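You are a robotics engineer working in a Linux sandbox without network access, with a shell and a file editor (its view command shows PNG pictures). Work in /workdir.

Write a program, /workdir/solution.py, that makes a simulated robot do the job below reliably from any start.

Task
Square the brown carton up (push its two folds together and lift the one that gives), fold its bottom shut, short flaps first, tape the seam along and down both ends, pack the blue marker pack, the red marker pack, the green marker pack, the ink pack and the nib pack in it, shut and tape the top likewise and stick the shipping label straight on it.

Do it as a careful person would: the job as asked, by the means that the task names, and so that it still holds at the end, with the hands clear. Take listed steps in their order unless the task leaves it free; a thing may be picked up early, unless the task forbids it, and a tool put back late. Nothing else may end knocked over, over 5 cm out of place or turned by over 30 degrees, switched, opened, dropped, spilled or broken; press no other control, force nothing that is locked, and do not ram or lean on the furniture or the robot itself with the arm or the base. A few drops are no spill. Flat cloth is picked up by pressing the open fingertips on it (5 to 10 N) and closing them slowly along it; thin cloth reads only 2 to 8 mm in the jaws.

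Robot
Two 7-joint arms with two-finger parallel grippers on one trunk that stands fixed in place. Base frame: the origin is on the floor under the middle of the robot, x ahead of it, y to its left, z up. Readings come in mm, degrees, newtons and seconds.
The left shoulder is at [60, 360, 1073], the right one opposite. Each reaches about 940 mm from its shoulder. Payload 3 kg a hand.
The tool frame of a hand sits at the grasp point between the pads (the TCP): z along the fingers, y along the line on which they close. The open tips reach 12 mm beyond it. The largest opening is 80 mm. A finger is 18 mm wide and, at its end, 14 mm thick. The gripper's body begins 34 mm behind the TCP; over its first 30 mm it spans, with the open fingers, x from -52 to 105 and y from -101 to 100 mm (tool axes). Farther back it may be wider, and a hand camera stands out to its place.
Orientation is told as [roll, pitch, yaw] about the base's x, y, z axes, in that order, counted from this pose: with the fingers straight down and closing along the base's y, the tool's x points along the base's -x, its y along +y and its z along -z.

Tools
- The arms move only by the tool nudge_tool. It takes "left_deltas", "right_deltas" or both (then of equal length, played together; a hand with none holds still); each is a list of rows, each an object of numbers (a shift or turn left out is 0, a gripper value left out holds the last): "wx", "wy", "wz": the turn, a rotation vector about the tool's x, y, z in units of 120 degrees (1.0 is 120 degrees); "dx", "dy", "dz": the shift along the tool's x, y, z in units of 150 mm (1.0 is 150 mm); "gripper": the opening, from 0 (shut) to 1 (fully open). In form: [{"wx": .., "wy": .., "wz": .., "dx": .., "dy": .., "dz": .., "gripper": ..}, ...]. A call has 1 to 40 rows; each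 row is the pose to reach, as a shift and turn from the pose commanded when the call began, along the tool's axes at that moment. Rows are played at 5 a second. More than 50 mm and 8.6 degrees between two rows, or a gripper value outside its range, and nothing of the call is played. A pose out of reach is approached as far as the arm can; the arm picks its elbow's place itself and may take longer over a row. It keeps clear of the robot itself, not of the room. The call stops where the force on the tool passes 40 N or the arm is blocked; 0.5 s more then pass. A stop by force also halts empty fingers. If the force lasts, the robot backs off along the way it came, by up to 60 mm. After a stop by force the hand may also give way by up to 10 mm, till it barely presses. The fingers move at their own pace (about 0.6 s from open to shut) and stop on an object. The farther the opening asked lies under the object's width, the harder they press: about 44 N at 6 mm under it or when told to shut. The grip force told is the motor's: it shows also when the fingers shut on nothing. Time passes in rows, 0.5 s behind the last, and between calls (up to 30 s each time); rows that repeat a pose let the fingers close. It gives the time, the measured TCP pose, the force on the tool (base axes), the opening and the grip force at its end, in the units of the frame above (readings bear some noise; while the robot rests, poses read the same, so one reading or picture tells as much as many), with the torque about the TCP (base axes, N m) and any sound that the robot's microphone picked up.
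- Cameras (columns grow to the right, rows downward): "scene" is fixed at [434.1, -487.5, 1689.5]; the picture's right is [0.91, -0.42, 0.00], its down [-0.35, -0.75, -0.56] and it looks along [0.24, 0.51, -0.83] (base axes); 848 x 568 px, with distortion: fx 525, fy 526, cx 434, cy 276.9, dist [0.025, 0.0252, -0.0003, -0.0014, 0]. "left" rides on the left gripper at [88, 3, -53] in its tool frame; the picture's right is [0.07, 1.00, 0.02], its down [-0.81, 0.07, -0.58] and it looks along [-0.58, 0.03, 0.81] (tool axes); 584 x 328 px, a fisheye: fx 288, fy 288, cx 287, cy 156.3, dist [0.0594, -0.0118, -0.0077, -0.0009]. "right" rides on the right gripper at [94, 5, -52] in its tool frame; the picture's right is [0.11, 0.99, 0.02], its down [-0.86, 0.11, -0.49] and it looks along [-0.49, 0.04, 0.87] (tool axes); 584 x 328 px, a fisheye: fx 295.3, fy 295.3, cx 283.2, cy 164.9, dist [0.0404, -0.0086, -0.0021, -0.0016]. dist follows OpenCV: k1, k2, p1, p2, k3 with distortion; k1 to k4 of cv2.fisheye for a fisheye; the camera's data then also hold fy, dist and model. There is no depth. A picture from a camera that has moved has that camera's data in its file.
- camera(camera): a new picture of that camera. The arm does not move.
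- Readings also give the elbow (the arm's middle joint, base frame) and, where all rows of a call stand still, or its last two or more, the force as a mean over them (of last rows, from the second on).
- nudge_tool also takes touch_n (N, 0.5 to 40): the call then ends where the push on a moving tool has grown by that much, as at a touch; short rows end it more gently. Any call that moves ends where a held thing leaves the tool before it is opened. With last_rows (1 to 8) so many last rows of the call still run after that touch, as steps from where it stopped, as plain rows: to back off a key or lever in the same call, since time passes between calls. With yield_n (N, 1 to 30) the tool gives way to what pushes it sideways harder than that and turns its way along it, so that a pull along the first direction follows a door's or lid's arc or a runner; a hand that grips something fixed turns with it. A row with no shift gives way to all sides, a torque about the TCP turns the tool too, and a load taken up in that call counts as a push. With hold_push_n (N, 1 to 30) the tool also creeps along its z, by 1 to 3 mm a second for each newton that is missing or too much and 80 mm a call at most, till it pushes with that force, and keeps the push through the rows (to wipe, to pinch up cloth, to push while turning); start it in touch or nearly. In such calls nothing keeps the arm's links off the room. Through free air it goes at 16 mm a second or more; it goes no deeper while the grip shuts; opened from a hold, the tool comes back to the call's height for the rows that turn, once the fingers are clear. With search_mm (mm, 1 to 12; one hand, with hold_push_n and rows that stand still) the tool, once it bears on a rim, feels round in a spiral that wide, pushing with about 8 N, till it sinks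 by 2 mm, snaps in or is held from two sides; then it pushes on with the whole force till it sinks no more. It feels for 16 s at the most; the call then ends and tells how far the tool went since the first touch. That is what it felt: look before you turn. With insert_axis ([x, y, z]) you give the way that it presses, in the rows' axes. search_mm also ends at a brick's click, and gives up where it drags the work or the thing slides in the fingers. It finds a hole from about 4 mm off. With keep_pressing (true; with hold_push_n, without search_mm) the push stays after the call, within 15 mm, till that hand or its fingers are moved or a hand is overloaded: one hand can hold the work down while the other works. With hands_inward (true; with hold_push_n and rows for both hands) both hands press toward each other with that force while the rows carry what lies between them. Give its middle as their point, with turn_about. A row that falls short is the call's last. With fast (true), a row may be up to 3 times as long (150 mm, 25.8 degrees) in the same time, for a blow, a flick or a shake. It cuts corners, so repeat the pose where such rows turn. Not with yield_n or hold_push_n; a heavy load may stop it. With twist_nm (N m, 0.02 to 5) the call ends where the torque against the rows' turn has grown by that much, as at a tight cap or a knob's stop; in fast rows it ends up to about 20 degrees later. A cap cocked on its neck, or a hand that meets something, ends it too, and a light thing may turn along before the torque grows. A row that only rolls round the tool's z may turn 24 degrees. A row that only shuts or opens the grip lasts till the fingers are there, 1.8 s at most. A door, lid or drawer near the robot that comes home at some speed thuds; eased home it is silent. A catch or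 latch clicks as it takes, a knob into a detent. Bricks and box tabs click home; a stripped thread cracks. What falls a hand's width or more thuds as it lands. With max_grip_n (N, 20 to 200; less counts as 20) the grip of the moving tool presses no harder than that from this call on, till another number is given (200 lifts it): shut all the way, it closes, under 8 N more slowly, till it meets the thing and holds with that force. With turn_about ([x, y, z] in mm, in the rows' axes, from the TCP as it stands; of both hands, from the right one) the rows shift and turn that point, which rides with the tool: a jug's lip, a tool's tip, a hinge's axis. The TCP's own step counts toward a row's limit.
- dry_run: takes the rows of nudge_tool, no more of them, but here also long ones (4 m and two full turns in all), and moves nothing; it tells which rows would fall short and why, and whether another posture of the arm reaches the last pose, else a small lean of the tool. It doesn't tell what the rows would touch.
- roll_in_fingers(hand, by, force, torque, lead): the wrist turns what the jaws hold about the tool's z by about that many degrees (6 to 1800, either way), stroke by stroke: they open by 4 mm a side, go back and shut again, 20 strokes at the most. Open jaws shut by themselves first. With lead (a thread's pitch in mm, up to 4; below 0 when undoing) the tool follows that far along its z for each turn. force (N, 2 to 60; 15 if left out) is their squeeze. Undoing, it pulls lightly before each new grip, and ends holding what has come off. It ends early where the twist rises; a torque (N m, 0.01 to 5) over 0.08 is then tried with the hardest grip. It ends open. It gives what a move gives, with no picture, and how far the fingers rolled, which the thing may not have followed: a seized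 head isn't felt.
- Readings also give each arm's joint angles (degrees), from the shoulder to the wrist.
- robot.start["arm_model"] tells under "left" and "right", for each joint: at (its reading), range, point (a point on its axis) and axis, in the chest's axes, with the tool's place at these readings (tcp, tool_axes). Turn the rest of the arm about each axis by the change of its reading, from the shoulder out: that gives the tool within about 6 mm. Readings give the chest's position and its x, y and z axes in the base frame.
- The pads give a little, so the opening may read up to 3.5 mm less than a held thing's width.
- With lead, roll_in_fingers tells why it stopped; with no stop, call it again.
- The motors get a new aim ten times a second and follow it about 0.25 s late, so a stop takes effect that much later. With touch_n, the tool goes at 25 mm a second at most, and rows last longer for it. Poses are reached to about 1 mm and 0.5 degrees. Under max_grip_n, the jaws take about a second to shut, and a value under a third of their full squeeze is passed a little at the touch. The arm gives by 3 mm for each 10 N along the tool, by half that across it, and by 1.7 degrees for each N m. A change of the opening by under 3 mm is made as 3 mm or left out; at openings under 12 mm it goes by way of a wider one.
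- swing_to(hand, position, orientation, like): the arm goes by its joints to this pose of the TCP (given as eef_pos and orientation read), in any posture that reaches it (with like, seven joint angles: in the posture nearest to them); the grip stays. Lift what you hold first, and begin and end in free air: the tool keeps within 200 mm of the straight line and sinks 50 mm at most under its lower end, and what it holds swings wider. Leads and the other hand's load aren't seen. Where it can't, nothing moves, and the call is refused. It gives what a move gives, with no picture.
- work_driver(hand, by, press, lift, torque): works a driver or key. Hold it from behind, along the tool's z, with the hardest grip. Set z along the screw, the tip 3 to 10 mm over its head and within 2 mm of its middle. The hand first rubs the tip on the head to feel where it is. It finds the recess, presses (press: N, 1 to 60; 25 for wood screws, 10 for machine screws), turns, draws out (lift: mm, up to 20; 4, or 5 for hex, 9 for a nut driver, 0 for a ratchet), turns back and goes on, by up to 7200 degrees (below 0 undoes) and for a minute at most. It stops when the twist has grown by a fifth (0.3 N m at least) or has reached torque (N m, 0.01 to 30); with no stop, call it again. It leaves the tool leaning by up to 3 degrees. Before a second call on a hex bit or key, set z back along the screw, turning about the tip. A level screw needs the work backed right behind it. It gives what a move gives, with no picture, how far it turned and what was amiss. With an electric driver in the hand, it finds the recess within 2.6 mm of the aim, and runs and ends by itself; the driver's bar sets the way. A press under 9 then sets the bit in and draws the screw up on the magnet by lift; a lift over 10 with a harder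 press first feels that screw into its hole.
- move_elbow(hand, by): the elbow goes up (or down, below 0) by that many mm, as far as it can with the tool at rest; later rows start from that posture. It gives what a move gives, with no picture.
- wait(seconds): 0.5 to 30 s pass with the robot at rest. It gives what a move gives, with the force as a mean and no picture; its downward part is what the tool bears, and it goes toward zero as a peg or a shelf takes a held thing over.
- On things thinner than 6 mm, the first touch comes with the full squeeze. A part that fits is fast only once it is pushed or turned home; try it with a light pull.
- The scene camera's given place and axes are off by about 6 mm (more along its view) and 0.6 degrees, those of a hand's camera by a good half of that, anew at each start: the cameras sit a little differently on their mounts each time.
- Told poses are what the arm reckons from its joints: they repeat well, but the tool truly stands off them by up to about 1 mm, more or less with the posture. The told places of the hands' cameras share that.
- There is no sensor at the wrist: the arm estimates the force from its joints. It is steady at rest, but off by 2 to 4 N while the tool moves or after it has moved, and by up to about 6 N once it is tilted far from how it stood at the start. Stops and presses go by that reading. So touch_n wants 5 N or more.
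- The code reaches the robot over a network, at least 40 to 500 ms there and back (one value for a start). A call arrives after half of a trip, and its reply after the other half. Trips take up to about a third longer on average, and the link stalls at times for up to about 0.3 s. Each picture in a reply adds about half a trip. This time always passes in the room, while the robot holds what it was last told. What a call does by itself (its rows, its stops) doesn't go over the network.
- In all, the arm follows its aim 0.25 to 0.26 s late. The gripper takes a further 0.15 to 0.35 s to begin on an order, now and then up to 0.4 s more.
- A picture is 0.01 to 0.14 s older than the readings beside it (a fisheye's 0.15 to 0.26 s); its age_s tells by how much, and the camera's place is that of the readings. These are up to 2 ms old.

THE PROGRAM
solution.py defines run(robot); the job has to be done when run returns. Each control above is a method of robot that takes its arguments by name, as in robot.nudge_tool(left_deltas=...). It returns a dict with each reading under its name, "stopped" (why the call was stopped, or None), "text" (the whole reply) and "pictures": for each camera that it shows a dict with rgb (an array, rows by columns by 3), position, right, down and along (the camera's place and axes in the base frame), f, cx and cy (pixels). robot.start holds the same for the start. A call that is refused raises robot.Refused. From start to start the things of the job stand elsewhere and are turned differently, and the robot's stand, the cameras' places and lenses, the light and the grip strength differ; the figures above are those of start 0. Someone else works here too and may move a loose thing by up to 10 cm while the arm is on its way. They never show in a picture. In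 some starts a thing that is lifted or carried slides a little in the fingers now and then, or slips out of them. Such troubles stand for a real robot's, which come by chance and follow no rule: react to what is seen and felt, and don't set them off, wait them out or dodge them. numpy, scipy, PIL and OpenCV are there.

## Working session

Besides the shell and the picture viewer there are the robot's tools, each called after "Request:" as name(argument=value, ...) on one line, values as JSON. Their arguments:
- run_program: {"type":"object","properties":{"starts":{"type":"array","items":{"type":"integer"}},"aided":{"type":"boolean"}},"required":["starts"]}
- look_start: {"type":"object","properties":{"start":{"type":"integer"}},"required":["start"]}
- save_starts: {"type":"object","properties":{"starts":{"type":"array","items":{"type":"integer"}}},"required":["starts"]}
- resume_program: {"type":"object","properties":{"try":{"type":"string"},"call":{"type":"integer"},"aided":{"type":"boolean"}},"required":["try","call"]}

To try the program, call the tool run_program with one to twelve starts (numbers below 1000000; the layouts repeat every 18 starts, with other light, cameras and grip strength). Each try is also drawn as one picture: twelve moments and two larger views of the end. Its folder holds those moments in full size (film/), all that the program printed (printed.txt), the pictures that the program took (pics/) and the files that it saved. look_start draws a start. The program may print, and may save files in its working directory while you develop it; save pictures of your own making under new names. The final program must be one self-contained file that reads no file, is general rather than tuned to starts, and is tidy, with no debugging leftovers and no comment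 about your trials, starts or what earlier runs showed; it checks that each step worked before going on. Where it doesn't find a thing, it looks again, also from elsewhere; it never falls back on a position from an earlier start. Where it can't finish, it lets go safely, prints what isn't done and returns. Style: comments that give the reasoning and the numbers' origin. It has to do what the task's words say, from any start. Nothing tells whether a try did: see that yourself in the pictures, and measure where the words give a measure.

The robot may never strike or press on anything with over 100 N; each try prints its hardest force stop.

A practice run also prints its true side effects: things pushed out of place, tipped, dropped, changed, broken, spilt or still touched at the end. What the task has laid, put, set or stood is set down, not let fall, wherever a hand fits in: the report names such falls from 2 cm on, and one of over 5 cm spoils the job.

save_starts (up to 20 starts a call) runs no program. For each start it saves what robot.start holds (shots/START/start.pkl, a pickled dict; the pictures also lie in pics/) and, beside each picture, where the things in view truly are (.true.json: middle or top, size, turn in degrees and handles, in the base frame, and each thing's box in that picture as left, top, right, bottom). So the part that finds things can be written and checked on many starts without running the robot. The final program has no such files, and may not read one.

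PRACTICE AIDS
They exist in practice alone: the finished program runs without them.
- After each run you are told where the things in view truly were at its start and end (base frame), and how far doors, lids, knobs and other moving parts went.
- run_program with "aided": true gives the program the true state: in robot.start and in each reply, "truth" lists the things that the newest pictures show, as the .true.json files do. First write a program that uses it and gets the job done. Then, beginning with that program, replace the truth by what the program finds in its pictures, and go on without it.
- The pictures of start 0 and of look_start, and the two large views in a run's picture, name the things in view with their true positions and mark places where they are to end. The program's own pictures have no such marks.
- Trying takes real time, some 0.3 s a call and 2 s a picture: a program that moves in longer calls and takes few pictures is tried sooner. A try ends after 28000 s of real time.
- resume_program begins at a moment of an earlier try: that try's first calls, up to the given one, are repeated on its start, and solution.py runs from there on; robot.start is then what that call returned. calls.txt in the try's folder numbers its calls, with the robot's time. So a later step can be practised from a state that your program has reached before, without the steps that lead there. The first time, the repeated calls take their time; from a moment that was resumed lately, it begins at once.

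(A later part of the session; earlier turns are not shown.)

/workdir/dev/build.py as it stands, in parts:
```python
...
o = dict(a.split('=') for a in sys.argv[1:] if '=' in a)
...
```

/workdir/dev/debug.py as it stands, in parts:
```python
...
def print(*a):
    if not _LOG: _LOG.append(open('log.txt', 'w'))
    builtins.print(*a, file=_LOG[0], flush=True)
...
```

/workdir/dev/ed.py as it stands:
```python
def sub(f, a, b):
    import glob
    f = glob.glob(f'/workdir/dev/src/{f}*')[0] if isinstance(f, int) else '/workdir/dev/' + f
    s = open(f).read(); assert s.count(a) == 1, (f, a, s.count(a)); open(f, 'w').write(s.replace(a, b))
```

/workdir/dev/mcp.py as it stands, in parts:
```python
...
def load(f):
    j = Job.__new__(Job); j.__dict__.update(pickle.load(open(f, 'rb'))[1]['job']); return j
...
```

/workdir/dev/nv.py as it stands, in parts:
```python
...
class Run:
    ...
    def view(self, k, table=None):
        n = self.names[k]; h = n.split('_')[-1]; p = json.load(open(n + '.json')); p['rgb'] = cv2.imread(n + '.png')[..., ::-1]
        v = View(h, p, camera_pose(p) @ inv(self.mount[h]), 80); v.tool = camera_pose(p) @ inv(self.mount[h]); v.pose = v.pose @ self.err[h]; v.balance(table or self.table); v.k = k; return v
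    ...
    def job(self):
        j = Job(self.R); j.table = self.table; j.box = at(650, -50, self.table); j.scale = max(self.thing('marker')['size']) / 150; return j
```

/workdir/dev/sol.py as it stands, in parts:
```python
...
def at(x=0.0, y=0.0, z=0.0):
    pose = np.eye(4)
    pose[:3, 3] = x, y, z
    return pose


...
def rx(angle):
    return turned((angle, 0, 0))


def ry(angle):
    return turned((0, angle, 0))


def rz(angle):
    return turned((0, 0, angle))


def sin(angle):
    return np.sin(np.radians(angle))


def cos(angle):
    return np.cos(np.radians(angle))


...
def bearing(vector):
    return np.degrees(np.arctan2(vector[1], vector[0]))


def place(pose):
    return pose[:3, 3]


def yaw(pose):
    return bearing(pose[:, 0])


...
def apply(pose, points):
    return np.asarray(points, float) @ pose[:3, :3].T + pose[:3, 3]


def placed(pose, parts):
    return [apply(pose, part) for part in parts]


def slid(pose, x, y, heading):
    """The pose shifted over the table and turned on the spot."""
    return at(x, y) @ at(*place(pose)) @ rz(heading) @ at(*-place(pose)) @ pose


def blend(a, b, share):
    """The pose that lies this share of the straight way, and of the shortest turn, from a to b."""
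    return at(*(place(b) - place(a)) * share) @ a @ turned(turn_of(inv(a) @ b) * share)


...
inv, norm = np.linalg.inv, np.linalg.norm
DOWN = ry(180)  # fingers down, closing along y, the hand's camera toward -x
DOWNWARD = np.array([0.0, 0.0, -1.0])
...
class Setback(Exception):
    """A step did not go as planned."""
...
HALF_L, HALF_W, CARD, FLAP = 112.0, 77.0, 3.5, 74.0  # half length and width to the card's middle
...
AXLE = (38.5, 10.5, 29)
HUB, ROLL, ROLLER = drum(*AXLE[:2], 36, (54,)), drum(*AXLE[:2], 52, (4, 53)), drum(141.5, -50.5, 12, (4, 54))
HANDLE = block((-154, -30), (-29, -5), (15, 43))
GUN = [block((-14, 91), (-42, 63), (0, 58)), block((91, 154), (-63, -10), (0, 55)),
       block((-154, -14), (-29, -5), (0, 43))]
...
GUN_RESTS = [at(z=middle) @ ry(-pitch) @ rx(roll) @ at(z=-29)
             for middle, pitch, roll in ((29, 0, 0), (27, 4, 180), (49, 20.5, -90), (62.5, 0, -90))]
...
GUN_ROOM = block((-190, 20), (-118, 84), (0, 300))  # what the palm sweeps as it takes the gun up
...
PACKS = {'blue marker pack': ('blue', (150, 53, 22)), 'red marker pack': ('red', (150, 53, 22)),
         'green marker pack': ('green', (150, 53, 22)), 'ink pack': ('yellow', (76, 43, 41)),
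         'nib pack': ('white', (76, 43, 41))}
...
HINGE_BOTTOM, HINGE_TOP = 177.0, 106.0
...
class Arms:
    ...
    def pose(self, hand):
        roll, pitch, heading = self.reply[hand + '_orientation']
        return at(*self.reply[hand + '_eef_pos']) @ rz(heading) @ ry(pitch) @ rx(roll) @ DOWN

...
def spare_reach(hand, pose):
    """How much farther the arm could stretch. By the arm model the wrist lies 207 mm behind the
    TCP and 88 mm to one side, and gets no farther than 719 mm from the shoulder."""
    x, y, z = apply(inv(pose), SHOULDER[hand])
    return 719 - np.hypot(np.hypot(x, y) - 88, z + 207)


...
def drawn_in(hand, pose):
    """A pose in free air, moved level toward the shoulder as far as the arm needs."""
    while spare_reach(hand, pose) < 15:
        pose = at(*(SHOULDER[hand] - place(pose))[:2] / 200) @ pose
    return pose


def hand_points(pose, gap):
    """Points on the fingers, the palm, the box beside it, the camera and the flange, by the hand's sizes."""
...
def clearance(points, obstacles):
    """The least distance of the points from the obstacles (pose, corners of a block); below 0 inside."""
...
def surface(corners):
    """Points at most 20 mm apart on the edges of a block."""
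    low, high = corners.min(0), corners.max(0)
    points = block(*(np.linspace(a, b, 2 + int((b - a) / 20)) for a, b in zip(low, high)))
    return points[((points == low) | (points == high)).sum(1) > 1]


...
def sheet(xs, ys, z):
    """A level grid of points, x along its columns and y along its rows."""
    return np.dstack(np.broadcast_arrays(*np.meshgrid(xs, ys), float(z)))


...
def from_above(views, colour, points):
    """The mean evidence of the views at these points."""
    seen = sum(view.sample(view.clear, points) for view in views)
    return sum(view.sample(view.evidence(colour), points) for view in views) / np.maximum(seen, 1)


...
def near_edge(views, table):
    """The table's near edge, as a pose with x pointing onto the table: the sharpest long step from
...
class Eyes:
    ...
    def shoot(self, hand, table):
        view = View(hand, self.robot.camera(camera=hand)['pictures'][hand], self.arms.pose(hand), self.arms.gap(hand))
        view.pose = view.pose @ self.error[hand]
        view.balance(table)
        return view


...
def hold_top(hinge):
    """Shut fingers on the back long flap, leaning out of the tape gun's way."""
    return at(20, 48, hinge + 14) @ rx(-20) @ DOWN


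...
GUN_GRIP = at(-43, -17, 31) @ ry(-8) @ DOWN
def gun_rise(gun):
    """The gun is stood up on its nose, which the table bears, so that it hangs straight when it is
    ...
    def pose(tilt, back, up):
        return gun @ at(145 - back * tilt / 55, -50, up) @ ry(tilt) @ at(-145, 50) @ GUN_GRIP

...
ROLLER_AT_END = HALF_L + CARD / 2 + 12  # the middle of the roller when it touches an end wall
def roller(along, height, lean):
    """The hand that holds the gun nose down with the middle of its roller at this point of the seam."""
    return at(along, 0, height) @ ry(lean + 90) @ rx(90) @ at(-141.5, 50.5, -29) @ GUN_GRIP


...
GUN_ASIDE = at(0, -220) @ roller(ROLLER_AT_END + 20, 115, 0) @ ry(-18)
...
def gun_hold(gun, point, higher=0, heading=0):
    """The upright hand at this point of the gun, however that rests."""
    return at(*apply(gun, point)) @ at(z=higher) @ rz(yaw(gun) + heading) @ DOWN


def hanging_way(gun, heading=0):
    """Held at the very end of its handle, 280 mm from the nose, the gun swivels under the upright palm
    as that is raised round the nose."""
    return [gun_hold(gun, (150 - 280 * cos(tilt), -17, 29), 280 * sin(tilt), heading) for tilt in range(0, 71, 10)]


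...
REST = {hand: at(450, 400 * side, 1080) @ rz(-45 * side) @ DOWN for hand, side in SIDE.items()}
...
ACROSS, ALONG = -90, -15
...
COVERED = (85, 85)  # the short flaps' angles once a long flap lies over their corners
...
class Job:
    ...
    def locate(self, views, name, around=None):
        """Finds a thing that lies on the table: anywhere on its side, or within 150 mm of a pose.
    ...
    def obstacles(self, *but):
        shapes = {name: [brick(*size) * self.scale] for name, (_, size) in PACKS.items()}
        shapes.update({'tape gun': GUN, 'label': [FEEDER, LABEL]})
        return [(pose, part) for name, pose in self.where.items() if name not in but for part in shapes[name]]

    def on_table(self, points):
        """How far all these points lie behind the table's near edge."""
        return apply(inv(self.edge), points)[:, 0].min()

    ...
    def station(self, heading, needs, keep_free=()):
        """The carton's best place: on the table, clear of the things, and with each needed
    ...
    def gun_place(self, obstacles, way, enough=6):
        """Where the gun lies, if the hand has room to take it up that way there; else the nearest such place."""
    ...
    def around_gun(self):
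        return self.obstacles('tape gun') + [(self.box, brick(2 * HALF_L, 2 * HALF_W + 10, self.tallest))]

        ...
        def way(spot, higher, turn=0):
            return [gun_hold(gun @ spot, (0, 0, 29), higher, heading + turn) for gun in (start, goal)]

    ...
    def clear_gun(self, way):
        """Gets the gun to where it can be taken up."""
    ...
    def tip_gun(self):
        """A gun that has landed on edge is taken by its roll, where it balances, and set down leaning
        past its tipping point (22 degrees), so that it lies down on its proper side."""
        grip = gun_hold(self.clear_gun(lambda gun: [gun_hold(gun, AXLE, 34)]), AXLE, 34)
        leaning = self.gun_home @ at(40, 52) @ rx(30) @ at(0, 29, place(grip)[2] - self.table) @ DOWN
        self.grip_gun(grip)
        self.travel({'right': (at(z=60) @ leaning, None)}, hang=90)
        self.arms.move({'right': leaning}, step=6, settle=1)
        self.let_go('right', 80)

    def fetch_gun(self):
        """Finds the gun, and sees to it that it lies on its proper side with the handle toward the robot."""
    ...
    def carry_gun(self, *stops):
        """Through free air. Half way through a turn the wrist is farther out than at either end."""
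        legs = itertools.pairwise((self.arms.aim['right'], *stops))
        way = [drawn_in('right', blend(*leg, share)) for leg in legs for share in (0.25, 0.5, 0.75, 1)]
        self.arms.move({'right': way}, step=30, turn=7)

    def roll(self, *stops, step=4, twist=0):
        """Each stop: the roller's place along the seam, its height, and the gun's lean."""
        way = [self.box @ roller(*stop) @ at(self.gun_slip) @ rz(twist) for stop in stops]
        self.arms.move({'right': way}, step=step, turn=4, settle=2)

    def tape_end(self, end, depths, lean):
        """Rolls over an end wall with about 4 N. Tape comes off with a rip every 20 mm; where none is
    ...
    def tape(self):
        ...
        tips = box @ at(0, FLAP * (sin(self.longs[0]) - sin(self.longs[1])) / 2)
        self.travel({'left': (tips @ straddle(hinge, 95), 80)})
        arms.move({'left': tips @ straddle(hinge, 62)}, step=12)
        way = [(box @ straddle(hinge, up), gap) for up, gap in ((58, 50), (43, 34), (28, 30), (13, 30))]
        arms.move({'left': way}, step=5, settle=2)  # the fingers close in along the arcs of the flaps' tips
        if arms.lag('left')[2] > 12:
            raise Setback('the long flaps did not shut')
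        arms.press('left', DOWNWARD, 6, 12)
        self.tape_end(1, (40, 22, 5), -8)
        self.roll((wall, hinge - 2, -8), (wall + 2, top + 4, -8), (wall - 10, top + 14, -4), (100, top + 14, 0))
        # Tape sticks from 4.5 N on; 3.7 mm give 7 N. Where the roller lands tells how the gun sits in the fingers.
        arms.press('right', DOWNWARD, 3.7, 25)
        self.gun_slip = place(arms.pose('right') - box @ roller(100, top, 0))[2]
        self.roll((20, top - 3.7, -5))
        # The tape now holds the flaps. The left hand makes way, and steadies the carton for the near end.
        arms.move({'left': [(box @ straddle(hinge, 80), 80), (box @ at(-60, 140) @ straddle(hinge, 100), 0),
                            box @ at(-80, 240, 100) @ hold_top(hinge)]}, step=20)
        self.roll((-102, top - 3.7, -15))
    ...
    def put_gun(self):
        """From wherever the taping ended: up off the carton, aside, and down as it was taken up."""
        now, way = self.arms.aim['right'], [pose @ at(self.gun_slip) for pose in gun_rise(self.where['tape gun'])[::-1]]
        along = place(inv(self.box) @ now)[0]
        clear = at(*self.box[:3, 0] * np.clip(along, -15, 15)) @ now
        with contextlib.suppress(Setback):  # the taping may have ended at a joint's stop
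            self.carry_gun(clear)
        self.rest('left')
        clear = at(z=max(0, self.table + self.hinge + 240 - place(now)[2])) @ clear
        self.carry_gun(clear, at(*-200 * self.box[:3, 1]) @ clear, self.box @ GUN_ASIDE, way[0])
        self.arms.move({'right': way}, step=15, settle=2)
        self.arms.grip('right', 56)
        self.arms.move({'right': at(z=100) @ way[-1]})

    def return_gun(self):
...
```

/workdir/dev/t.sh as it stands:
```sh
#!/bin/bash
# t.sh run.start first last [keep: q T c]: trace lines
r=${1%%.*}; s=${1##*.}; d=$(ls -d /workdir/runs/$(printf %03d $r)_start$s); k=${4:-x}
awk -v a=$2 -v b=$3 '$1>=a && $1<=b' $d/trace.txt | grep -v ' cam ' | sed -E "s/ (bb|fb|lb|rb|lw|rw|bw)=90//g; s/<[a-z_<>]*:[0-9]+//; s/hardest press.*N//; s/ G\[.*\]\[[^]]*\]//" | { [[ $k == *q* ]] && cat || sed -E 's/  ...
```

Request:
run_program(starts=[244], aided=true)

```text
start 244: the program ran to its end; ended at 457 s after 235 calls; force stops 0; side effects: none; picture: runs/125_start244/film.png
truly, at the start (base frame, mm): brown carton middle [673.0, 153.0, 732.0], turned -84.0 degrees; marker pack middle [665.0, 398.0, 742.0], turned -103.0 degrees; brown carton inside top [628.0, 149.0, 809.0], turned -84.0 degrees; marker pack middle [765.0, 377.0, 742.0], turned -108.0 degrees; marker pack middle [846.0, 228.0, 742.0], turned -100.0 degrees; ink pack middle [938.0, 300.0, 752.0], turned -54.0 degrees; nib pack middle [903.0, 444.0, 752.0], turned -56.0 degrees; shipping label middle [754.0, -399.0, 806.0], turned -61.0 degrees; brown carton left bottom flap middle [585.0, 180.0, 739.0], turned to 0.0 degrees (shut 90.0, open 0.0); brown carton back bottom flap middle [599.0, -5.0, 741.0], turned to 0.0 degrees (shut 90.0, open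 0.0); brown carton left wall middle [669.0, 188.0, 739.0], turned to 2.0 degrees (shut 90.0, open 0.0); brown carton front bottom flap middle [584.0, 144.0, 732.0], turned to 0.0 degrees (shut 90.0, open 0.0); brown carton back wall middle [688.0, 4.0, 741.0], turned to 178.0 degrees (shut 90.0, open 0.0); red tape gun middle [782.0, -206.0, 759.0], turned 2.0 degrees; brown carton back top flap middle [776.0, 13.0, 741.0], turned to 0.0 degrees (shut 90.0, open 0.0); brown carton left top flap middle [754.0, 196.0, 739.0], turned to 0.0 degrees (shut 90.0, open 0.0)
truly, at the end (base frame, mm): brown carton middle [681.0, -24.0, 857.0], turned -16.0 degrees; marker pack middle [665.0, 398.0, 742.0], turned -103.0 degrees; brown carton inside top [702.0, 50.0, 902.0], turned -16.0 degrees; marker pack middle [765.0, 377.0, 742.0], turned -108.0 degrees; marker pack middle [846.0, 228.0, 742.0], turned -100.0 degrees; ink pack middle [938.0, 300.0, 752.0], turned -54.0 degrees; nib pack middle [903.0, 444.0, 752.0], turned -56.0 degrees; shipping label middle [754.0, -399.0, 806.0], turned -61.0 degrees; brown carton left bottom flap middle [631.0, 70.0, 904.0], turned to 89.9 degrees (shut 90.0, open 0.0); brown carton left wall middle [594.0, 80.0, 857.0], turned to 89.9 degrees (shut 90.0, open 0.0); brown carton back bottom flap middle [712.0, 87.0, 907.0], turned to 90.3 degrees (shut 90.0, open 0.0); brown carton front bottom flap middle [691.0, 13.0, 907.0], turned to 90.2 degrees (shut 90.0, open 0.0); brown carton right bottom flap middle [773.0, 30.0, 904.0], turned to 89.9 degrees (shut 90.0, open 0.0); brown carton back wall middle [722.0, 124.0, 857.0], turned to 90.1 degrees (shut 90.0, open 0.0); brown carton right wall middle [810.0, 20.0, 857.0],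 turned to 89.9 degrees (shut 90.0, open 0.0); brown carton left top flap middle [594.0, 80.0, 772.0], turned to 0.0 degrees (shut 90.0, open 0.0)
truly, parts that move: brown carton left bottom flap turns from 90 (shut) to 0 (open) degrees: 0 at the start, 0 to 106.6 on the way, 89.9 at the end; brown carton back bottom flap turns from 90 (shut) to 0 (open) degrees: 0 at the start, -2.2 to 90.3 on the way, 90.3 at the end; brown carton left wall turns from 90 (shut) to 0 (open) degrees: 2 at the start, 2 to 135 on the way, 89.9 at the end; brown carton front bottom flap turns from 90 (shut) to 0 (open) degrees: 0 at the start, -1.3 to 90.3 on the way, 90.2 at the end; brown carton back wall turns from 90 (shut) to 0 (open) degrees: 178 at the start, 45 to 178 on the way, 90.1 at the end; brown carton back top flap turns from 90 (shut) to 0 (open) degrees: 0 at the start, 0 to 1.7 on the way, 0.9 at the end; brown carton left top flap turns from 90 (shut) to 0 (open) degrees: 0 at the start, 0 to 0 on the way, 0 at the end; brown carton front top flap turns from 90 (shut) to 0 (open) degrees: 0 at the start, -0.4 to 1.2 on the way, 0.3 at the end
```

```bash
cd /workdir/dev; tail -4 ../runs/125_start244/log.txt; W=150 ./t.sh 125.244 172 222 T | sed 's/roll:[0-9]* //; s/heard: //'; grep -h heard ../runs/1[01]*/log.txt | sed 's/  heard //' | tr -d '|' | sed -E 's/r{8,}/R/' | sort | uniq -c | sort -rn | head
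```

```text
  tape gun: [780,-179,1] m0.92 find err [-2.2,-1.4,1.0,-0.9]
  box: [702,50,-16] moved [1,-1,0] [85,105] m0.95 err [0.5,0.4,-1.0,0.3] bb fb lb lw 
  heard r|r|r|r|rrrr|rrrrrrr|r|r|r|s|
== end call=235 t=457 real=493 lab[171,-419,75,45,0,74,75] c=[681,-24,857],-16,90 bb=90 fb=90 lb=90 lw=90 rb=90 rw=90
172 lF[2,0,12] R[834,13,324] e[0.1,0.4,0.8] F[0,4,-6] g21.9 T[0.3,0.1,0.3]
173 lF[2,0,12] R[822,16,324] e[1.7,-1.2,1.1] F[5,4,-5] g22.1 T[0.2,-0.4,0.4]
174 lF[2,0,12] R[822,16,324] e[2.0,-1.2,1.2] F[5,4,-6] g22.1 T[0.2,-0.5,0.5]
175 lF[1,0,13] R[822,16,324] e[1.7,-1.3,1.2] F[6,3,-7] g22.4 T[0.2,-0.6,0.5]
176 lF[1,0,13] R[822,16,324] e[2.1,-1.4,1.3] F[6,3,-7] g22.7 T[0.2,-0.6,0.5]
177 lF[1,0,13] R[822,16,324] e[2.1,-1.3,1.6] F[6,3,-7] g23.2 T[0.3,-0.6,0.5]
178 lF[1,0,13] R[822,16,324] e[2.3,-1.6,1.4] F[5,2,-7] g23.2 T[0.2,-0.6,0.5]!!  rip
179 lF[1,0,12] R[822,16,342] e[2.0,-1.5,0.8] F[6,4,-8] g23.5 T[0.1,-0.5,0.6]
180 lF[1,0,13] R[822,16,342] e[2.4,-1.6,1.3] F[6,3,-8] g23.5 T[0.2,-0.6,0.6]
181 lF[1,0,12] R[822,16,342] e[2.0,-1.3,1.1] F[6,4,-8] g24.0 T[0.2,-0.6,0.5]!!  rip
182 lF[0,1,12] R[822,16,359] e[2.0,-1.6,0.8] F[7,3,-8] g24.0 T[0.2,-0.7,0.5]!!  rip
183 lF[2,0,12] R[830,14,389] e[0.4,0.0,-0.5] F[2,4,-7] g21.9 T[0.4,0.0,0.6]
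184 tape:1436 lF[2,0,12] R[830,14,385] e[0.2,-0.3,-0.1] F[2,4,-6] g21.9 T[0.3,0.1,0.6]
185 tape:1436 lF[2,0,12] R[830,14,381] e[-0.3,-0.2,0.6] F[3,4,-5] g21.9 T[0.3,0.1,0.6]
186 tape:1436 lF[2,0,11] R[830,14,378] e[-0.1,0.0,3.5] F[3,4,2] g21.9 T[0.4,0.3,0.6]!!  rip
187 lF[2,0,11] R[737,40,380] e[0.5,-0.6,4.0] F[3,3,4] g21.9 T[0.6,-0.1,0.6]!!  rip, rip, rip, rip
188 tape:1440 L[720,345,291] e[-0.6,0.6,-0.5] F[-2,1,3] g0.0 T[-0.3,-0.2,0.2]
189 R[586,81,380] e[0.7,-0.3,3.3] F[5,2,3] g21.9 T[0.5,-0.3,0.7]!!  rip, rip, rip, rip, rip, rip, rip
190 R[586,81,380] e[0.6,-0.3,3.3] F[5,2,3] g21.9 T[0.5,-0.2,0.7]
191 R[455,117,336] e[0.3,-0.3,-0.2] F[3,5,-6] g21.9 T[0.4,0.4,0.6]
192 tape:1444 L[733,92,196] e[0.0,0.3,-0.8] F[-1,1,0] g0.0 T[-0.4,-0.1,0.1] rF[3,5,-6]
193 tape:1445 L[733,92,187] e[0.3,0.0,5.4] F[-4,1,10] g0.0 T[-0.3,0.0,0.1] rF[3,5,-6]
194 tape:1445 L[733,92,185] e[0.5,0.1,7.5] F[-6,2,14] g0.0 T[-0.3,0.0,0.1] rF[3,5,-6]
195 lF[-5,1,14] R[455,117,320] e[-0.3,-0.1,0.1] F[2,4,-6] g21.9 T[0.4,0.3,0.5]
196 lF[-1,0,12] R[466,114,320] e[-0.6,-0.0,0.0] F[-1,6,-7] g22.4 T[0.5,0.6,0.4]
197 lF[-1,0,12] R[466,114,320] e[-0.3,0.5,-0.1] F[-1,5,-7] g22.7 T[0.5,0.6,0.4]
198 lF[-1,0,12] R[466,114,320] e[-0.6,-0.4,-0.2] F[0,5,-7] g23.0 T[0.5,0.7,0.4]
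199 lF[-1,0,12] R[466,114,320] e[-0.8,0.2,-0.2] F[-1,5,-6] g23.5 T[0.4,0.6,0.4]
200 lF[-1,0,12] R[466,114,320] e[-0.7,-0.1,-0.5] F[-1,5,-6] g23.8 T[0.5,0.6,0.3]
201 lF[-1,0,12] R[466,114,320] e[-0.6,0.5,0.0] F[-2,4,-7] g24.0 T[0.5,0.6,0.3]
202 lF[-1,0,12] R[466,114,320] e[-0.4,0.1,-0.4] F[-1,5,-6] g24.3 T[0.5,0.7,0.4]
203 lF[-1,0,12] R[466,114,320] e[-0.8,-0.5,-0.4] F[-1,6,-6] g24.8 T[0.5,0.7,0.4]
204 lF[-1,0,12] R[466,114,320] e[-0.7,0.2,0.0] F[-2,5,-7] g25.4 T[0.5,0.7,0.3]
205 lF[-1,0,12] R[466,114,320] e[-0.5,0.5,-0.6] F[-2,5,-6] g25.4 T[0.5,0.8,0.3]
206 lF[-1,0,12] R[466,114,320] e[-0.9,-0.0,-0.3] F[-2,5,-6] g25.9 T[0.5,0.8,0.3]
207 lF[0,0,12] R[466,114,320] e[-0.5,0.1,-0.6] F[-3,5,-5] g26.5 T[0.5,0.8,0.4]!!  rip
208 lF[-1,0,12] R[466,114,303] e[-0.4,0.4,0.3] F[-1,5,-5] g26.5 T[0.4,0.7,0.4]
209 lF[0,0,12] R[466,114,303] e[-0.8,-0.0,-0.1] F[-2,6,-5] g26.7 T[0.5,0.8,0.5]!!  rip
210 lF[0,0,12] R[466,114,285] e[-0.6,-0.3,0.1] F[0,5,-6] g27.0 T[0.6,0.6,0.6]!!  rip
211 lF[-1,0,12] R[472,113,292] e[-0.2,-0.2,-0.4] F[0,5,-8] g27.0 T[0.7,0.4,0.4]
212 lF[-1,0,12] R[480,110,298] e[-0.1,-0.2,-0.3] F[0,5,-6] g27.0 T[0.5,0.5,0.4]
213 lF[0,0,12] R[488,108,303] e[-0.9,-0.1,-0.3] F[0,4,-6] g27.0 T[0.4,0.6,0.6]!!  snap
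214 lF[-1,0,12] R[445,120,303] e[0.2,-0.6,-0.3] F[3,5,-8] g26.2 T[0.7,0.1,0.6]
215 lF[-1,0,13] R[535,96,360] e[-0.3,-0.1,-0.1] F[2,5,-7] g22.1 T[0.4,0.2,0.4]
216 carry_gun:1393 lF[-1,0,13] R[520,100,360] e[-0.0,0.2,-0.4] F[3,4,-6] g22.1 T[0.4,0.2,0.5]
217 travel:865 L[733,92,341] e[0.3,0.5,-0.1] F[1,-1,0] g0.0 T[-0.1,-0.0,0.1] rF[2,4,-7]
218 travel:871 L[450,400,349] swing e[-0.2,0.3,-0.4] F[1,0,2] t2.8 rF[2,5,-6]
219 travel:876 L[450,400,349] e[0.1,0.2,-0.5] F[1,0,2] g79.9 T[-0.4,0.2,-0.2] rF[2,5,-6]
220 carry_gun:1393 R[673,-204,282] e[-0.4,-0.3,-0.5] F[1,-3,-7] g21.9 T[0.2,0.5,0.0]
221 carry_gun:1393 R[638,-199,276] e[-0.1,-0.4,-0.2] F[0,-1,-8] g21.9 T[-0.1,0.5,-0.1]
222 put_gun:1467 R[731,-197,30] e[0.9,0.3,4.8] F[-2,2,2] g21.9 T[-0.7,-0.2,-0.0]
     29 Rs
      4 t
      1 Rsrs
```

```bash
cd /workdir/dev; python3 - <<'EOF'
from ed import sub
sub(50, '''        Where a fallen gun's handle is not to be had, the hand presses on its roll instead, or takes
        one that stands on edge by its nose, a wedge that points 21 degrees aside."""''',
'''        Where a fallen gun's handle is not to be had, the hand presses on its roll or its nose instead,
        or takes one that stands on edge by its nose, a wedge that points 21 degrees aside."""''')
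sub(50, '''            tips, _ = max((way(at(30, -5), 39, turn) for turn in (90, -90)), key=room)
''', '''            spots = at(30, -5), at(105, -34) @ rz(-21)
            tips, _ = max((way(spot, 39, turn) for spot in spots for turn in (90, -90)), key=room)
''')
EOF
python3 build.py; cat > mcg.py <<'EOF'
"""Monte-Carlo of the fallen-gun planner: mcg.py N [seed]"""
import os; os.environ['OMP_NUM_THREADS']='1'
from nv import *
from multiprocessing import Pool
def layouts():
    f='/workdir/tmp/layouts.pkl'
    if not os.path.exists(f):
        L=[]
        for run in [f'122.{s}' for s in range(242,254)]+[f'120.{s}' for s in range(236,242)]:
            r=Run(run); j=r.job(); sv=[r.view(k,740) for k in sorted(r.names)[1:11]]
            j.box=j.locate(sv,'flat carton'); j.edge=near_edge(sv,r.table); j.where={n:j.locate(sv,n) for n in (*PACKS,'label','tape gun')}
            for hinge in (HINGE_BOTTOM,HINGE_TOP):
                j.hinge=hinge; j.tallest=hinge+FLAP
                if hinge==HINGE_TOP: j.where={n:j.where[n] for n in ('label','tape gun')}
                needs=[('right',roller(HALF_L+40,hinge-55,0)),('right',roller(-HALF_L-40,hinge-40,-50)),('left',hold_top(hinge))]
                guns=j.gun_place(j.obstacles('tape gun'),gun_rise),j.where['tape gun']
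                j.box=j.station(ALONG,needs,[(g,GUN_ROOM) for g in guns]); j.gun_home=j.where['tape gun']; j.took=j.gun_place(j.around_gun(),gun_rise)
                L.append((run,{k:(dict(v) if k=='where' else v) for k,v in j.__dict__.items() if k not in('arms','eyes')}))
        pickle.dump(L,open(f,'wb'))
    return pickle.load(open(f,'rb'))
class MA:
    def __init__(s,j): s.j=j; s.aim={'right':REST['right']}
    def gap(s,h): return 24
    def grip(s,h,g): return 24
    def press(s,*a): s.aim['right']=at(z=-10)@s.aim['right']
    def move(s,ways,**k):
        w=ways['right']
        for p in (w if isinstance(w,list) else [w]):
            p=p[0] if isinstance(p,tuple) else p; f=sys._getframe(1); who=f.f_code.co_name+'<'+f.f_back.f_code.co_name
            if spare_reach('right',p)<-3: raise Setback(f'reach {who}')
            if clearance(hand_points(p,40),s.j.around_gun())<-5: raise Setback(f'hit {who}')
            s.aim['right']=p
class MJ(Job):
    def __init__(s,d): s.__dict__.update(d); s.where=dict(s.where); s.arms=MA(s)
    def find_gun(s): return s.where['tape gun']
    def travel(s,goals,**k):
        p=goals['right'][0]
        if spare_reach('right',p)<-3: raise Setback('reach travel<'+sys._getframe(1).f_code.co_name)
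        s.arms.aim['right']=p
body=np.vstack([HANDLE,ROLL,ROLLER,surface(GUN[2])])
def case(seed):
    g=np.random.default_rng(seed); run,d=LAY[g.integers(len(LAY))]; j=MJ(d)
    while True:
        rest=g.choice([0,1,1,2,2]); top=gun_rise(j.took)[-1]; hand=blend(top,j.box@GUN_ASIDE,g.random()) if g.random()<.75 else blend(j.box@GUN_ASIDE,j.box@roller(ROLLER_AT_END+16,130,0),g.random())
        nose=apply(hand@inv(GUN_GRIP),(141,-50,29))[:2]+g.normal(0,25,2)
        h=bearing((hand@inv(GUN_GRIP))[:,1])-90+(g.normal(0,20) if rest==0 else 180+g.normal(0,25) if rest==1 else -90+g.normal(0,35))
        G=rz(h)@GUN_RESTS[rest]; G=at(*nose-apply(G,(141,-50,29))[:2],j.table)@G
        if clearance(apply(G,body),j.around_gun())>1 and j.on_table(apply(G,[AXLE]))>20: break
    j.where['tape gun']=G; return run,rest,j
def one(seed):
    run,rest,j=case(seed); G=j.where['tape gun']
    try: j.fetch_gun(); j.clear_gun(gun_rise); res='ok'
    except Setback as e: res=str(e)
    return seed,run,j.hinge,rest,place(G)[:2].round().tolist(),round(yaw(G)),res
LAY=layouts()
if __name__=='__main__':
    import collections
    s0=int(sys.argv[2]) if sys.argv[2:] else 0
    with Pool(2) as p: R=p.map(one,range(s0,s0+int(sys.argv[1])),1)
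    pickle.dump(R,open('/workdir/tmp/mcg.pkl','wb'))
    for k,v in sorted(collections.Counter((int(x[3]),x[-1]) for x in R).items()): print(k,v,[(x[0],*map(int,x[4]),x[5]) for x in R if (x[3],x[-1])==k][:5] if k[1]!='ok' else '')
EOF
time python3 mcg.py 100
```

```text
(0, 'hit drag<slide_gun') 2 [(20, 889, -44, -102), (87, 860, -76, -100)]
(0, 'ok') 13 
(0, 'reach travel<slide_gun') 2 [(27, 915, 68, -105), (44, 945, 64, -121)]
(0, 'there is no room to take the tape gun up') 1 [(34, 872, -128, -109)]
(1, 'hit turn_gun<fetch_gun') 2 [(78, 756, -270, 66), (91, 800, -192, 70)]
(1, 'ok') 25 
(1, 'there is no room to take the tape gun up') 6 [(8, 936, -204, -179), (22, 886, -254, 145), (37, 896, -312, 145), (69, 879, -162, -162), (74, 910, -224, 170)]
(2, 'hit grip_gun<slide_gun') 3 [(7, 866, -147, 130), (13, 912, -79, 178), (76, 865, -173, 110)]
(2, 'hit slide_gun<clear_gun') 1 [(5, 913, -113, 169)]
(2, 'ok') 41 
(2, 'reach tip_gun<fetch_gun') 4 [(4, 805, -174, -124), (10, 845, -80, -160), (17, 644, -235, -44), (53, 816, -213, -141)]
real	4m2.153s
user	5m41.241s
sys	0m6.653s
```

```bash
cd /workdir/dev; cat > g3.py <<'EOF'
from mcg import *
def draw(j,hist,title):
    im=np.full((380,380,3),60,np.uint8); px=lambda P:np.round(np.c_[(200-P[:,1])/2,(1200-P[:,0])/2]).astype(np.int32)
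    cv2.polylines(im,[px(apply(j.edge,[(0,-700,0),(0,700,0)]))],False,(200,200,200))
    for p,c in j.around_gun(): cv2.fillConvexPoly(im,cv2.convexHull(px(apply(p,c))),(90,130,170))
    for G,col in [(j.gun_home,(130,130,130))]+list(zip(hist,[(0,0,255),(0,160,255),(0,255,255),(0,255,0)]+[(255,200,0)]*9)):
        for part in placed(G,[HANDLE,ROLL,ROLLER]): cv2.polylines(im,[cv2.convexHull(px(part))],True,col)
    return cv2.putText(im,title,(2,14),0,.45,(255,255,255))
def go(seed):
    run,rest,j=case(seed); hist=[]
    def fg():
        G=j.where['tape gun']
        if not hist or hist[-1] is not G: hist.append(G)
        return G
    j.find_gun=fg
    try: j.fetch_gun(); j.clear_gun(gun_rise); res='ok'
    except Setback as e: res=str(e)
    leaning=j.gun_home@at(40,52)@rx(30)@at(0,29,86)@DOWN
    print(seed,run,j.hinge,rest,res,[(*place(G)[:2].round().astype(int).tolist(),round(yaw(G))) for G in hist],'lean',round(spare_reach('right',leaning)),flush=True)
    return draw(j,hist,f'{seed} r{rest} {res}')
if __name__=='__main__':
    with Pool(2) as p: out(p.map(go,[int(a) for a in sys.argv[1:]],1),5)
EOF
python3 g3.py 8 22 37 69 74 78 91 20 87 27 34 7 13 76 5 4 10 17 53 44
```

```text
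8 120.236 106.0 1 there is no room to take the tape gun up [(936, -204, -179), (696, -144, -179), (696, -144, -179), (696, -144, -179), (696, -144, -179)] lean 60
22 120.237 106.0 1 there is no room to take the tape gun up [(886, -254, 145), (726, -149, 165), (726, -149, 165), (726, -149, 165), (726, -149, 165)] lean -5
37 122.244 106.0 1 there is no room to take the tape gun up [(896, -312, 145), (736, -192, 165), (736, -162, 155), (736, -162, 155), (736, -162, 155)] lean 35
69 122.242 106.0 1 there is no room to take the tape gun up [(879, -162, -162), (699, -102, -172), (719, -102, 168), (719, -117, 158), (719, -117, 158)] lean 19
78 120.237 177.0 1 hit turn_gun<fetch_gun [(756, -270, 66), (736, -240, 46)] lean -5
91 120.237 177.0 1 hit turn_gun<fetch_gun [(800, -192, 70), (760, -252, 50)] lean -5
74 122.245 106.0 1 there is no room to take the tape gun up [(910, -224, 170), (710, -134, 170), (710, -134, 170), (710, -134, 170), (710, -134, 170)] lean 94
20 120.240 177.0 0 hit drag<slide_gun [(889, -44, -102)] lean 145
87 122.253 177.0 0 hit drag<slide_gun [(860, -76, -100)] lean 50
27 122.242 177.0 0 reach travel<slide_gun [(915, 68, -105)] lean 19
7 120.241 177.0 2 hit grip_gun<slide_gun [(866, -147, 130)] lean 80
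13 120.240 177.0 2 hit grip_gun<slide_gun [(912, -79, 178)] lean 145
76 122.252 177.0 2 hit grip_gun<slide_gun [(865, -173, 110)] lean 98
5 120.236 177.0 2 hit slide_gun<clear_gun [(913, -113, 169)] lean 60
4 120.237 177.0 2 reach tip_gun<fetch_gun [(805, -174, -124)] lean -5
10 120.237 106.0 2 reach tip_gun<fetch_gun [(845, -80, -160), (845, -140, -160)] lean -5
34 122.243 177.0 0 there is no room to take the tape gun up [(872, -128, -109), (852, -248, -89), (772, -278, -109), (672, -338, -129), (692, -323, -129)] lean 63
17 120.237 177.0 2 reach tip_gun<fetch_gun [(644, -235, -44), (664, -235, -34)] lean -5
53 120.237 106.0 2 reach tip_gun<fetch_gun [(816, -213, -141), (816, -168, -161)] lean -5
44 120.236 177.0 0 reach travel<slide_gun [(945, 64, -121)] lean 60
```

View /workdir/tmp/m.png

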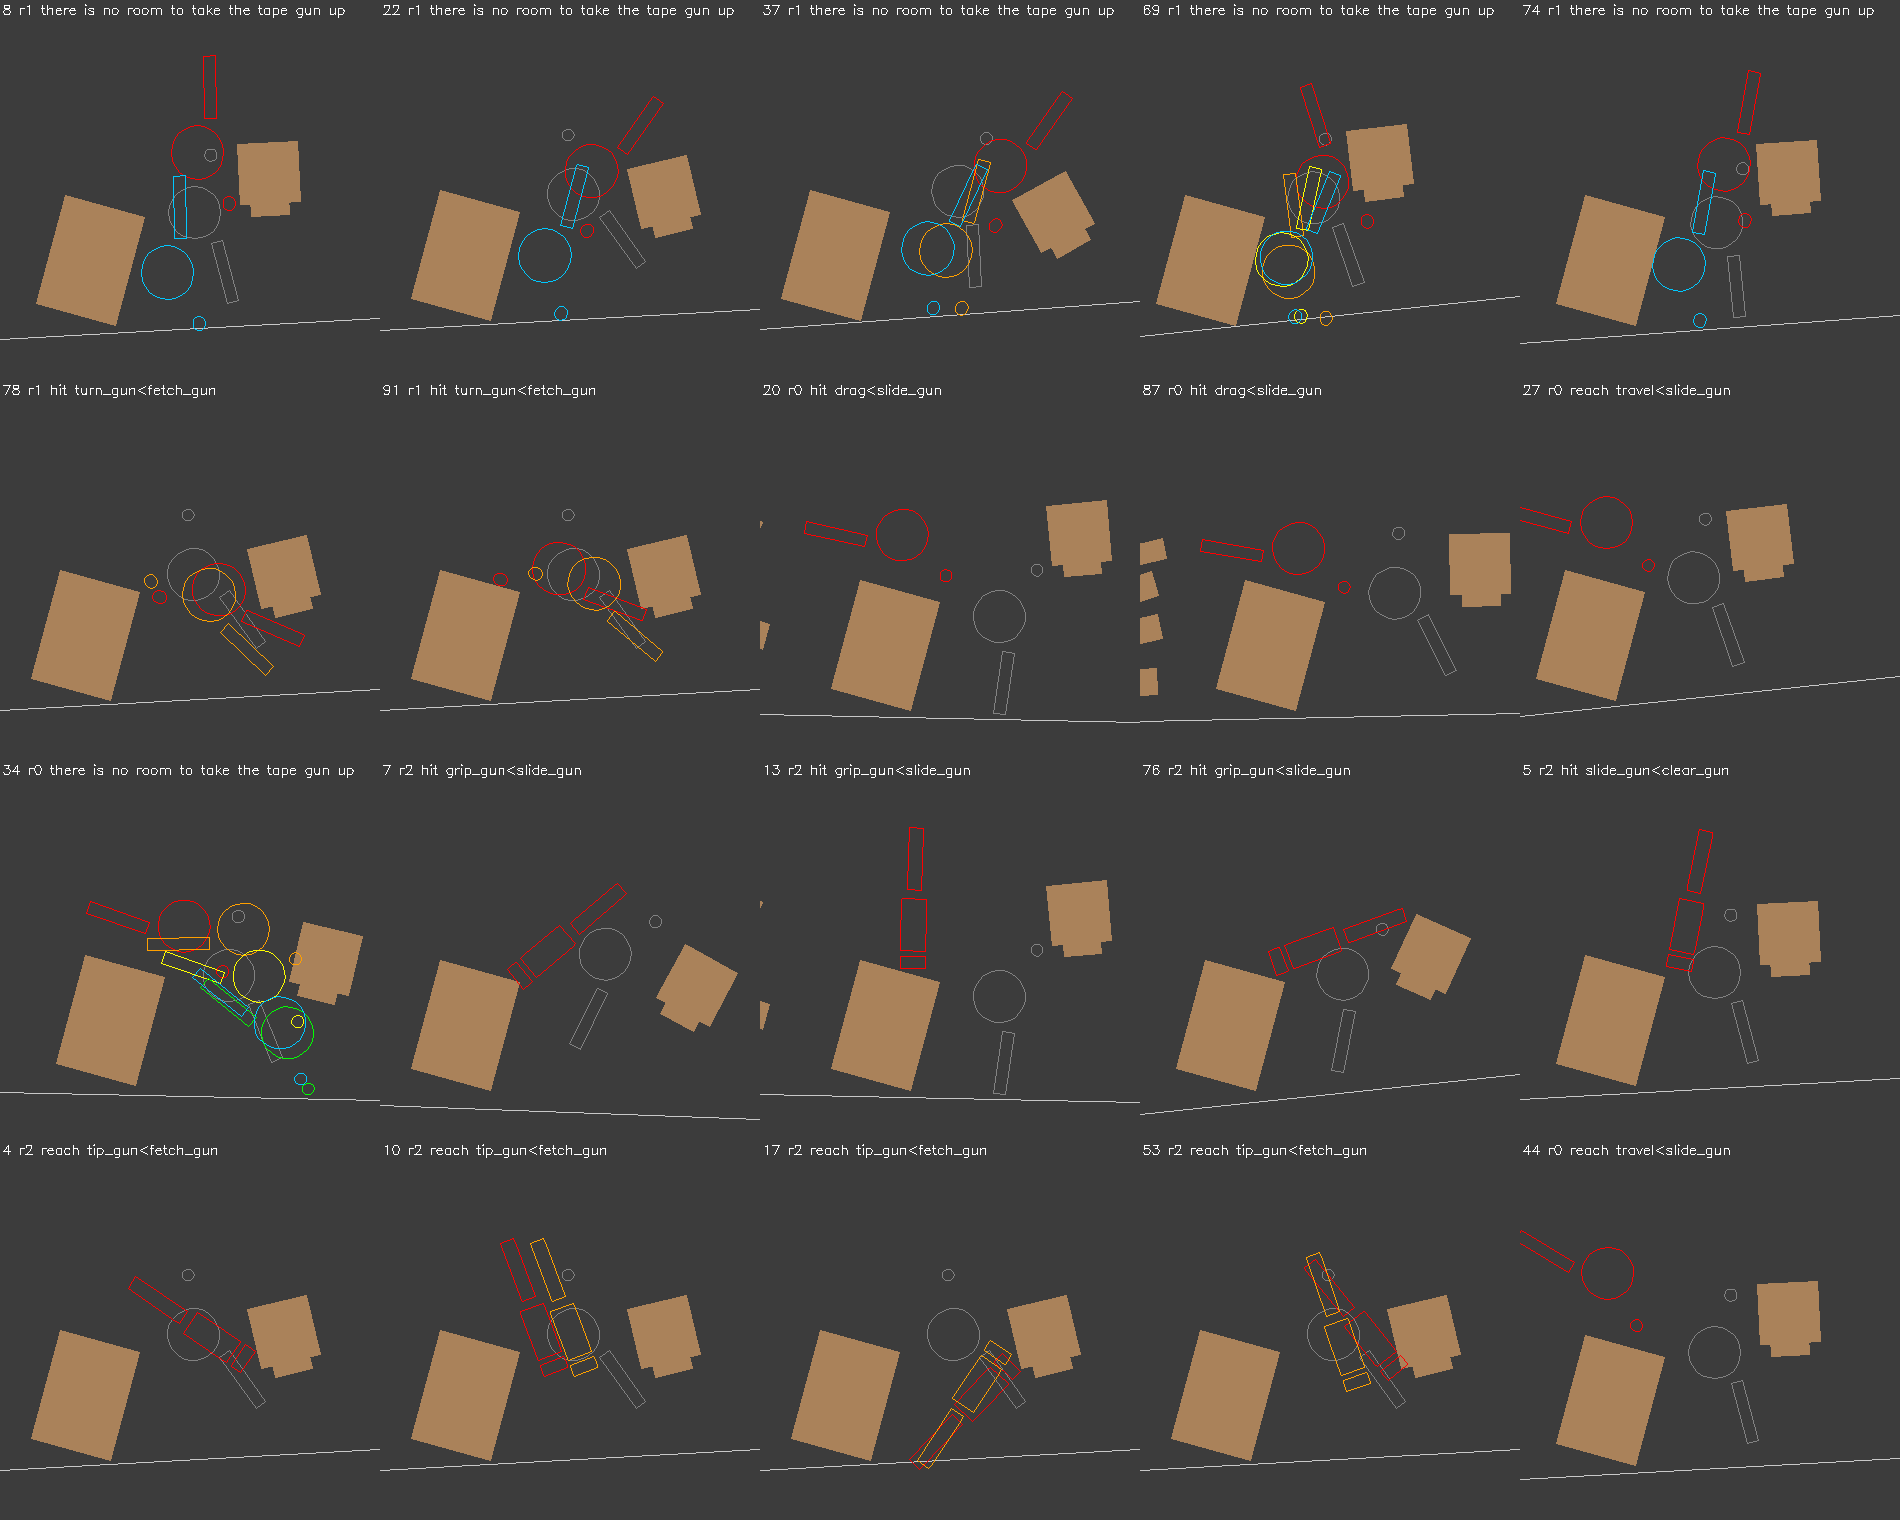

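```bash
cd /workdir/dev; python3 - <<'EOF'
from ed import sub
sub(40, '''    """Held at the very end of its handle, 280 mm from the nose, the gun swivels under the upright palm
    as that is raised round the nose."""
    return [gun_hold(gun, (150 - 280 * cos(tilt), -17, 29), 280 * sin(tilt), heading) for tilt in range(0, 71, 10)]
''', '''    """Held at the very end of its handle, 280 mm from the nose, the gun swivels under the palm as that is
    raised round the nose. Where it has toppled outward, the hand leans at first, for 50 mm more reach."""
    lean = 15 * (gun[2, 2] < 0 and abs(yaw(gun)) > 130)
    return [gun_hold(gun, (150 - 280 * cos(tilt), -17, 29), 280 * sin(tilt), heading) @ ry(lean * (1 - tilt / 70))
            for tilt in range(0, 71, 10)]
''')
sub(50, '''        leaning = self.gun_home @ at(40, 52) @ rx(30) @ at(0, 29, place(grip)[2] - self.table) @ DOWN
''', '''        leaning = drawn_in('right', self.gun_home @ at(40, 52) @ rx(30) @ at(0, 29, place(grip)[2] - self.table) @ DOWN)
''')
sub(50, '''    def roll(self, *stops, step=4, twist=0):
        """Each stop: the roller's place along the seam, its height, and the gun's lean."""
        way = [self.box @ roller(*stop) @ at(self.gun_slip) @ rz(twist) for stop in stops]
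''', '''    def see_slip(self):
        """The handle runs back out of the hand's own picture. If its end shows, the gun has slid that far."""
        handle = apply(self.arms.pose('right') @ inv(GUN_GRIP), sheet(range(-154, -50), (-21, -17, -13), 43))
        gone = np.flatnonzero(from_above([self.eyes.shoot('right', self.table)], 'red', handle).max(0) < -0.5)
        if len(gone) > 5:
            self.gun_slip = gone.max()
        return self.gun_slip

    def with_slip(self, pose):
        """The hand's pose that makes up for how far the gun has slid."""
        return pose @ inv(GUN_GRIP) @ at(-self.gun_slip) @ GUN_GRIP

    def roll(self, *stops, step=4, twist=0):
        """Each stop: the roller's place along the seam, its height, and the gun's lean."""
        way = [self.with_slip(self.box @ roller(*stop)) @ rz(twist) for stop in stops]
''')
sub(50, '''        self.tape_end(1, (40, 22, 5), -8)
''', '''        if self.see_slip():  # on the longer lever, the fingers could not press the roller on
            raise Setback('the tape gun has slid in the fingers')
        self.tape_end(1, (40, 22, 5), -8)
''')
sub(50, '''        now, way = self.arms.aim['right'], [pose @ at(self.gun_slip) for pose in gun_rise(self.where['tape gun'])[::-1]]
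''', '''        now, way = self.arms.aim['right'], gun_rise(self.where['tape gun'])[::-1]
''')
sub(50, '''        clear = at(z=max(0, self.table + self.hinge + 240 - place(now)[2])) @ clear
        self.carry_gun(clear, at(*-200 * self.box[:3, 1]) @ clear, self.box @ GUN_ASIDE, way[0])
        self.arms.move({'right': way}, step=15, settle=2)
        self.arms.grip('right', 56)
        self.arms.move({'right': at(z=100) @ way[-1]})
''', '''        clear = at(z=max(0, self.table + self.hinge + 240 + self.gun_slip - place(now)[2])) @ clear
        aside = at(*-200 * self.box[:3, 1]) @ clear, self.with_slip(self.box @ GUN_ASIDE)
        self.carry_gun(clear, *aside, self.with_slip(way[0]))
        self.see_slip()
        self.arms.move({'right': [self.with_slip(pose) for pose in way]}, step=15, settle=2)
        self.arms.grip('right', 56)
        self.arms.move({'right': at(z=100) @ self.arms.aim['right']})
''')
EOF
python3 build.py; cat > mkstate.py <<'EOF'
"""mkstate.py RUN.START CALL STEP boxx boxy boxyaw : state for resuming a final-build try in top taping"""
from nv import *
r=Run(sys.argv[1]); n,step=map(int,sys.argv[2:4]); x,y,h=map(float,sys.argv[4:7]); j=r.job(); j.table=r.table+1
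sv=[r.view(k,740) for k in sorted(r.names)[1:11]]; j.edge=near_edge(sv,j.table); j.where={k:j.locate(sv,k) for k in ('label','tape gun')}; j.gun_home=j.where['tape gun']
j.box=at(x,y,j.table)@rz(h); j.hinge=HINGE_TOP; j.tallest=HINGE_TOP+FLAP; j.longs=(33,33); j.shorts=COVERED; j.eyes.error=r.err
strip=lambda o:{k:v for k,v in o.__dict__.items() if k not in ('robot','arms','eyes','steps')}
a=strip(j.arms); a['reply']={k:v for k,v in a['reply'].items() if k not in ('pictures','truth')}
pickle.dump((n,dict(job=strip(j),arms=a,eyes=strip(j.eyes))),open(f'{r.d}/state{step}.pkl','wb'))
EOF
python3 mkstate.py 122.250 569 18 668 -26 -15; sed -n '578,598p' ../runs/122_start247/calls.txt | sed 's/ s nudge_tool/n/; s/ s swing_to/S/; s/ s camera/C/' | tr '\n' ';'
python3 - <<'EOF'
from nv import *
r=Run('122.250'); r.names[632]='/workdir/runs/124_start250/pics/632_right'; v=r.view(632)
handle = apply(v.tool @ inv(GUN_GRIP), sheet(range(-154, -40), (-21, -17, -13), 43))
print(from_above([v],'red',handle).max(0))
G=at(800,-200,0)@rz(175)@GUN_RESTS[1]; print([place(p@at(z=-100))-place(p) for p in hanging_way(G)[::7]])
EOF
python3 g3.py 8 22 37 69 74 4 10
```

```text
578 1133.6n;579 1135.2S;580 1136.8n;581 1137.0C;582 1139.6S;583 1141.2n;584 1141.4C;585 1143.4S;586 1145.6n;587 1148.1n;588 1150.1n;589 1153.8n;590 1159.1n;591 1160.7n;592 1162.2n;593 1165.7S;594 1167.6n;595 1169.2S;596 1171.7S;597 1174.1n;598 1174.2C;[ 0.   0.   0.   0.   0.   0.   0.   0.   0.   0.   0.   0.   0.   0.   0.   0.   0.   0.   0.   0.   0.   0.   0.  -1.  -1.  -1.  -1.  -1.  -1.  -1.  -1.  -1.  -1.  -1.  -1.  -1.  -1.  -1.  -1.
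 -1.  -1.  -1.  -1.  -1.  -1.  -1.  -1.  -1.  -1.  -1.  -1.  -1.  -1.   0.2  1.   1.   1.   1.   1.   1.   1.   1.   1.   1.   1.   1.   1.   1.   1.   1.   1.   1.   1.   1.   1.   1.   1.   1.
  1.   1.   1.   1.   1.   1.   1.   1.   1.   1.   1.   1.   1.   1.   1.   1.   1.   1.   1.   1.   1.   1.   1.   1.   1.   1.   1.   1.   1.   1.   1.   1.   0.4  0.   0.   0. ]
[array([-25.8,   2.3,  96.6]), array([  0.,   0., 100.])]
8 120.236 106.0 1 ok [(936, -204, -179), (736, -189, -159), (741, -209, 15)] lean 60
22 120.237 106.0 1 hit turn_gun<fetch_gun [(886, -254, 145), (726, -134, 165)] lean -5
69 122.242 106.0 1 ok [(879, -162, -162), (739, -162, -152), (739, -162, -152), (773, -169, 19)] lean 19
37 122.244 106.0 1 ok [(896, -312, 145), (756, -192, 165), (780, -207, 2), (780, -177, 2)] lean 35
74 122.245 106.0 1 ok [(910, -224, 170), (730, -164, -170), (718, -207, 5)] lean 94
4 120.237 177.0 2 ok [(805, -174, -124), (787, -217, 36), (727, -187, 16)] lean -5
10 120.237 106.0 2 ok [(845, -80, -160), (845, -140, -160), (787, -217, 36), (727, -187, 16)] lean -5
```

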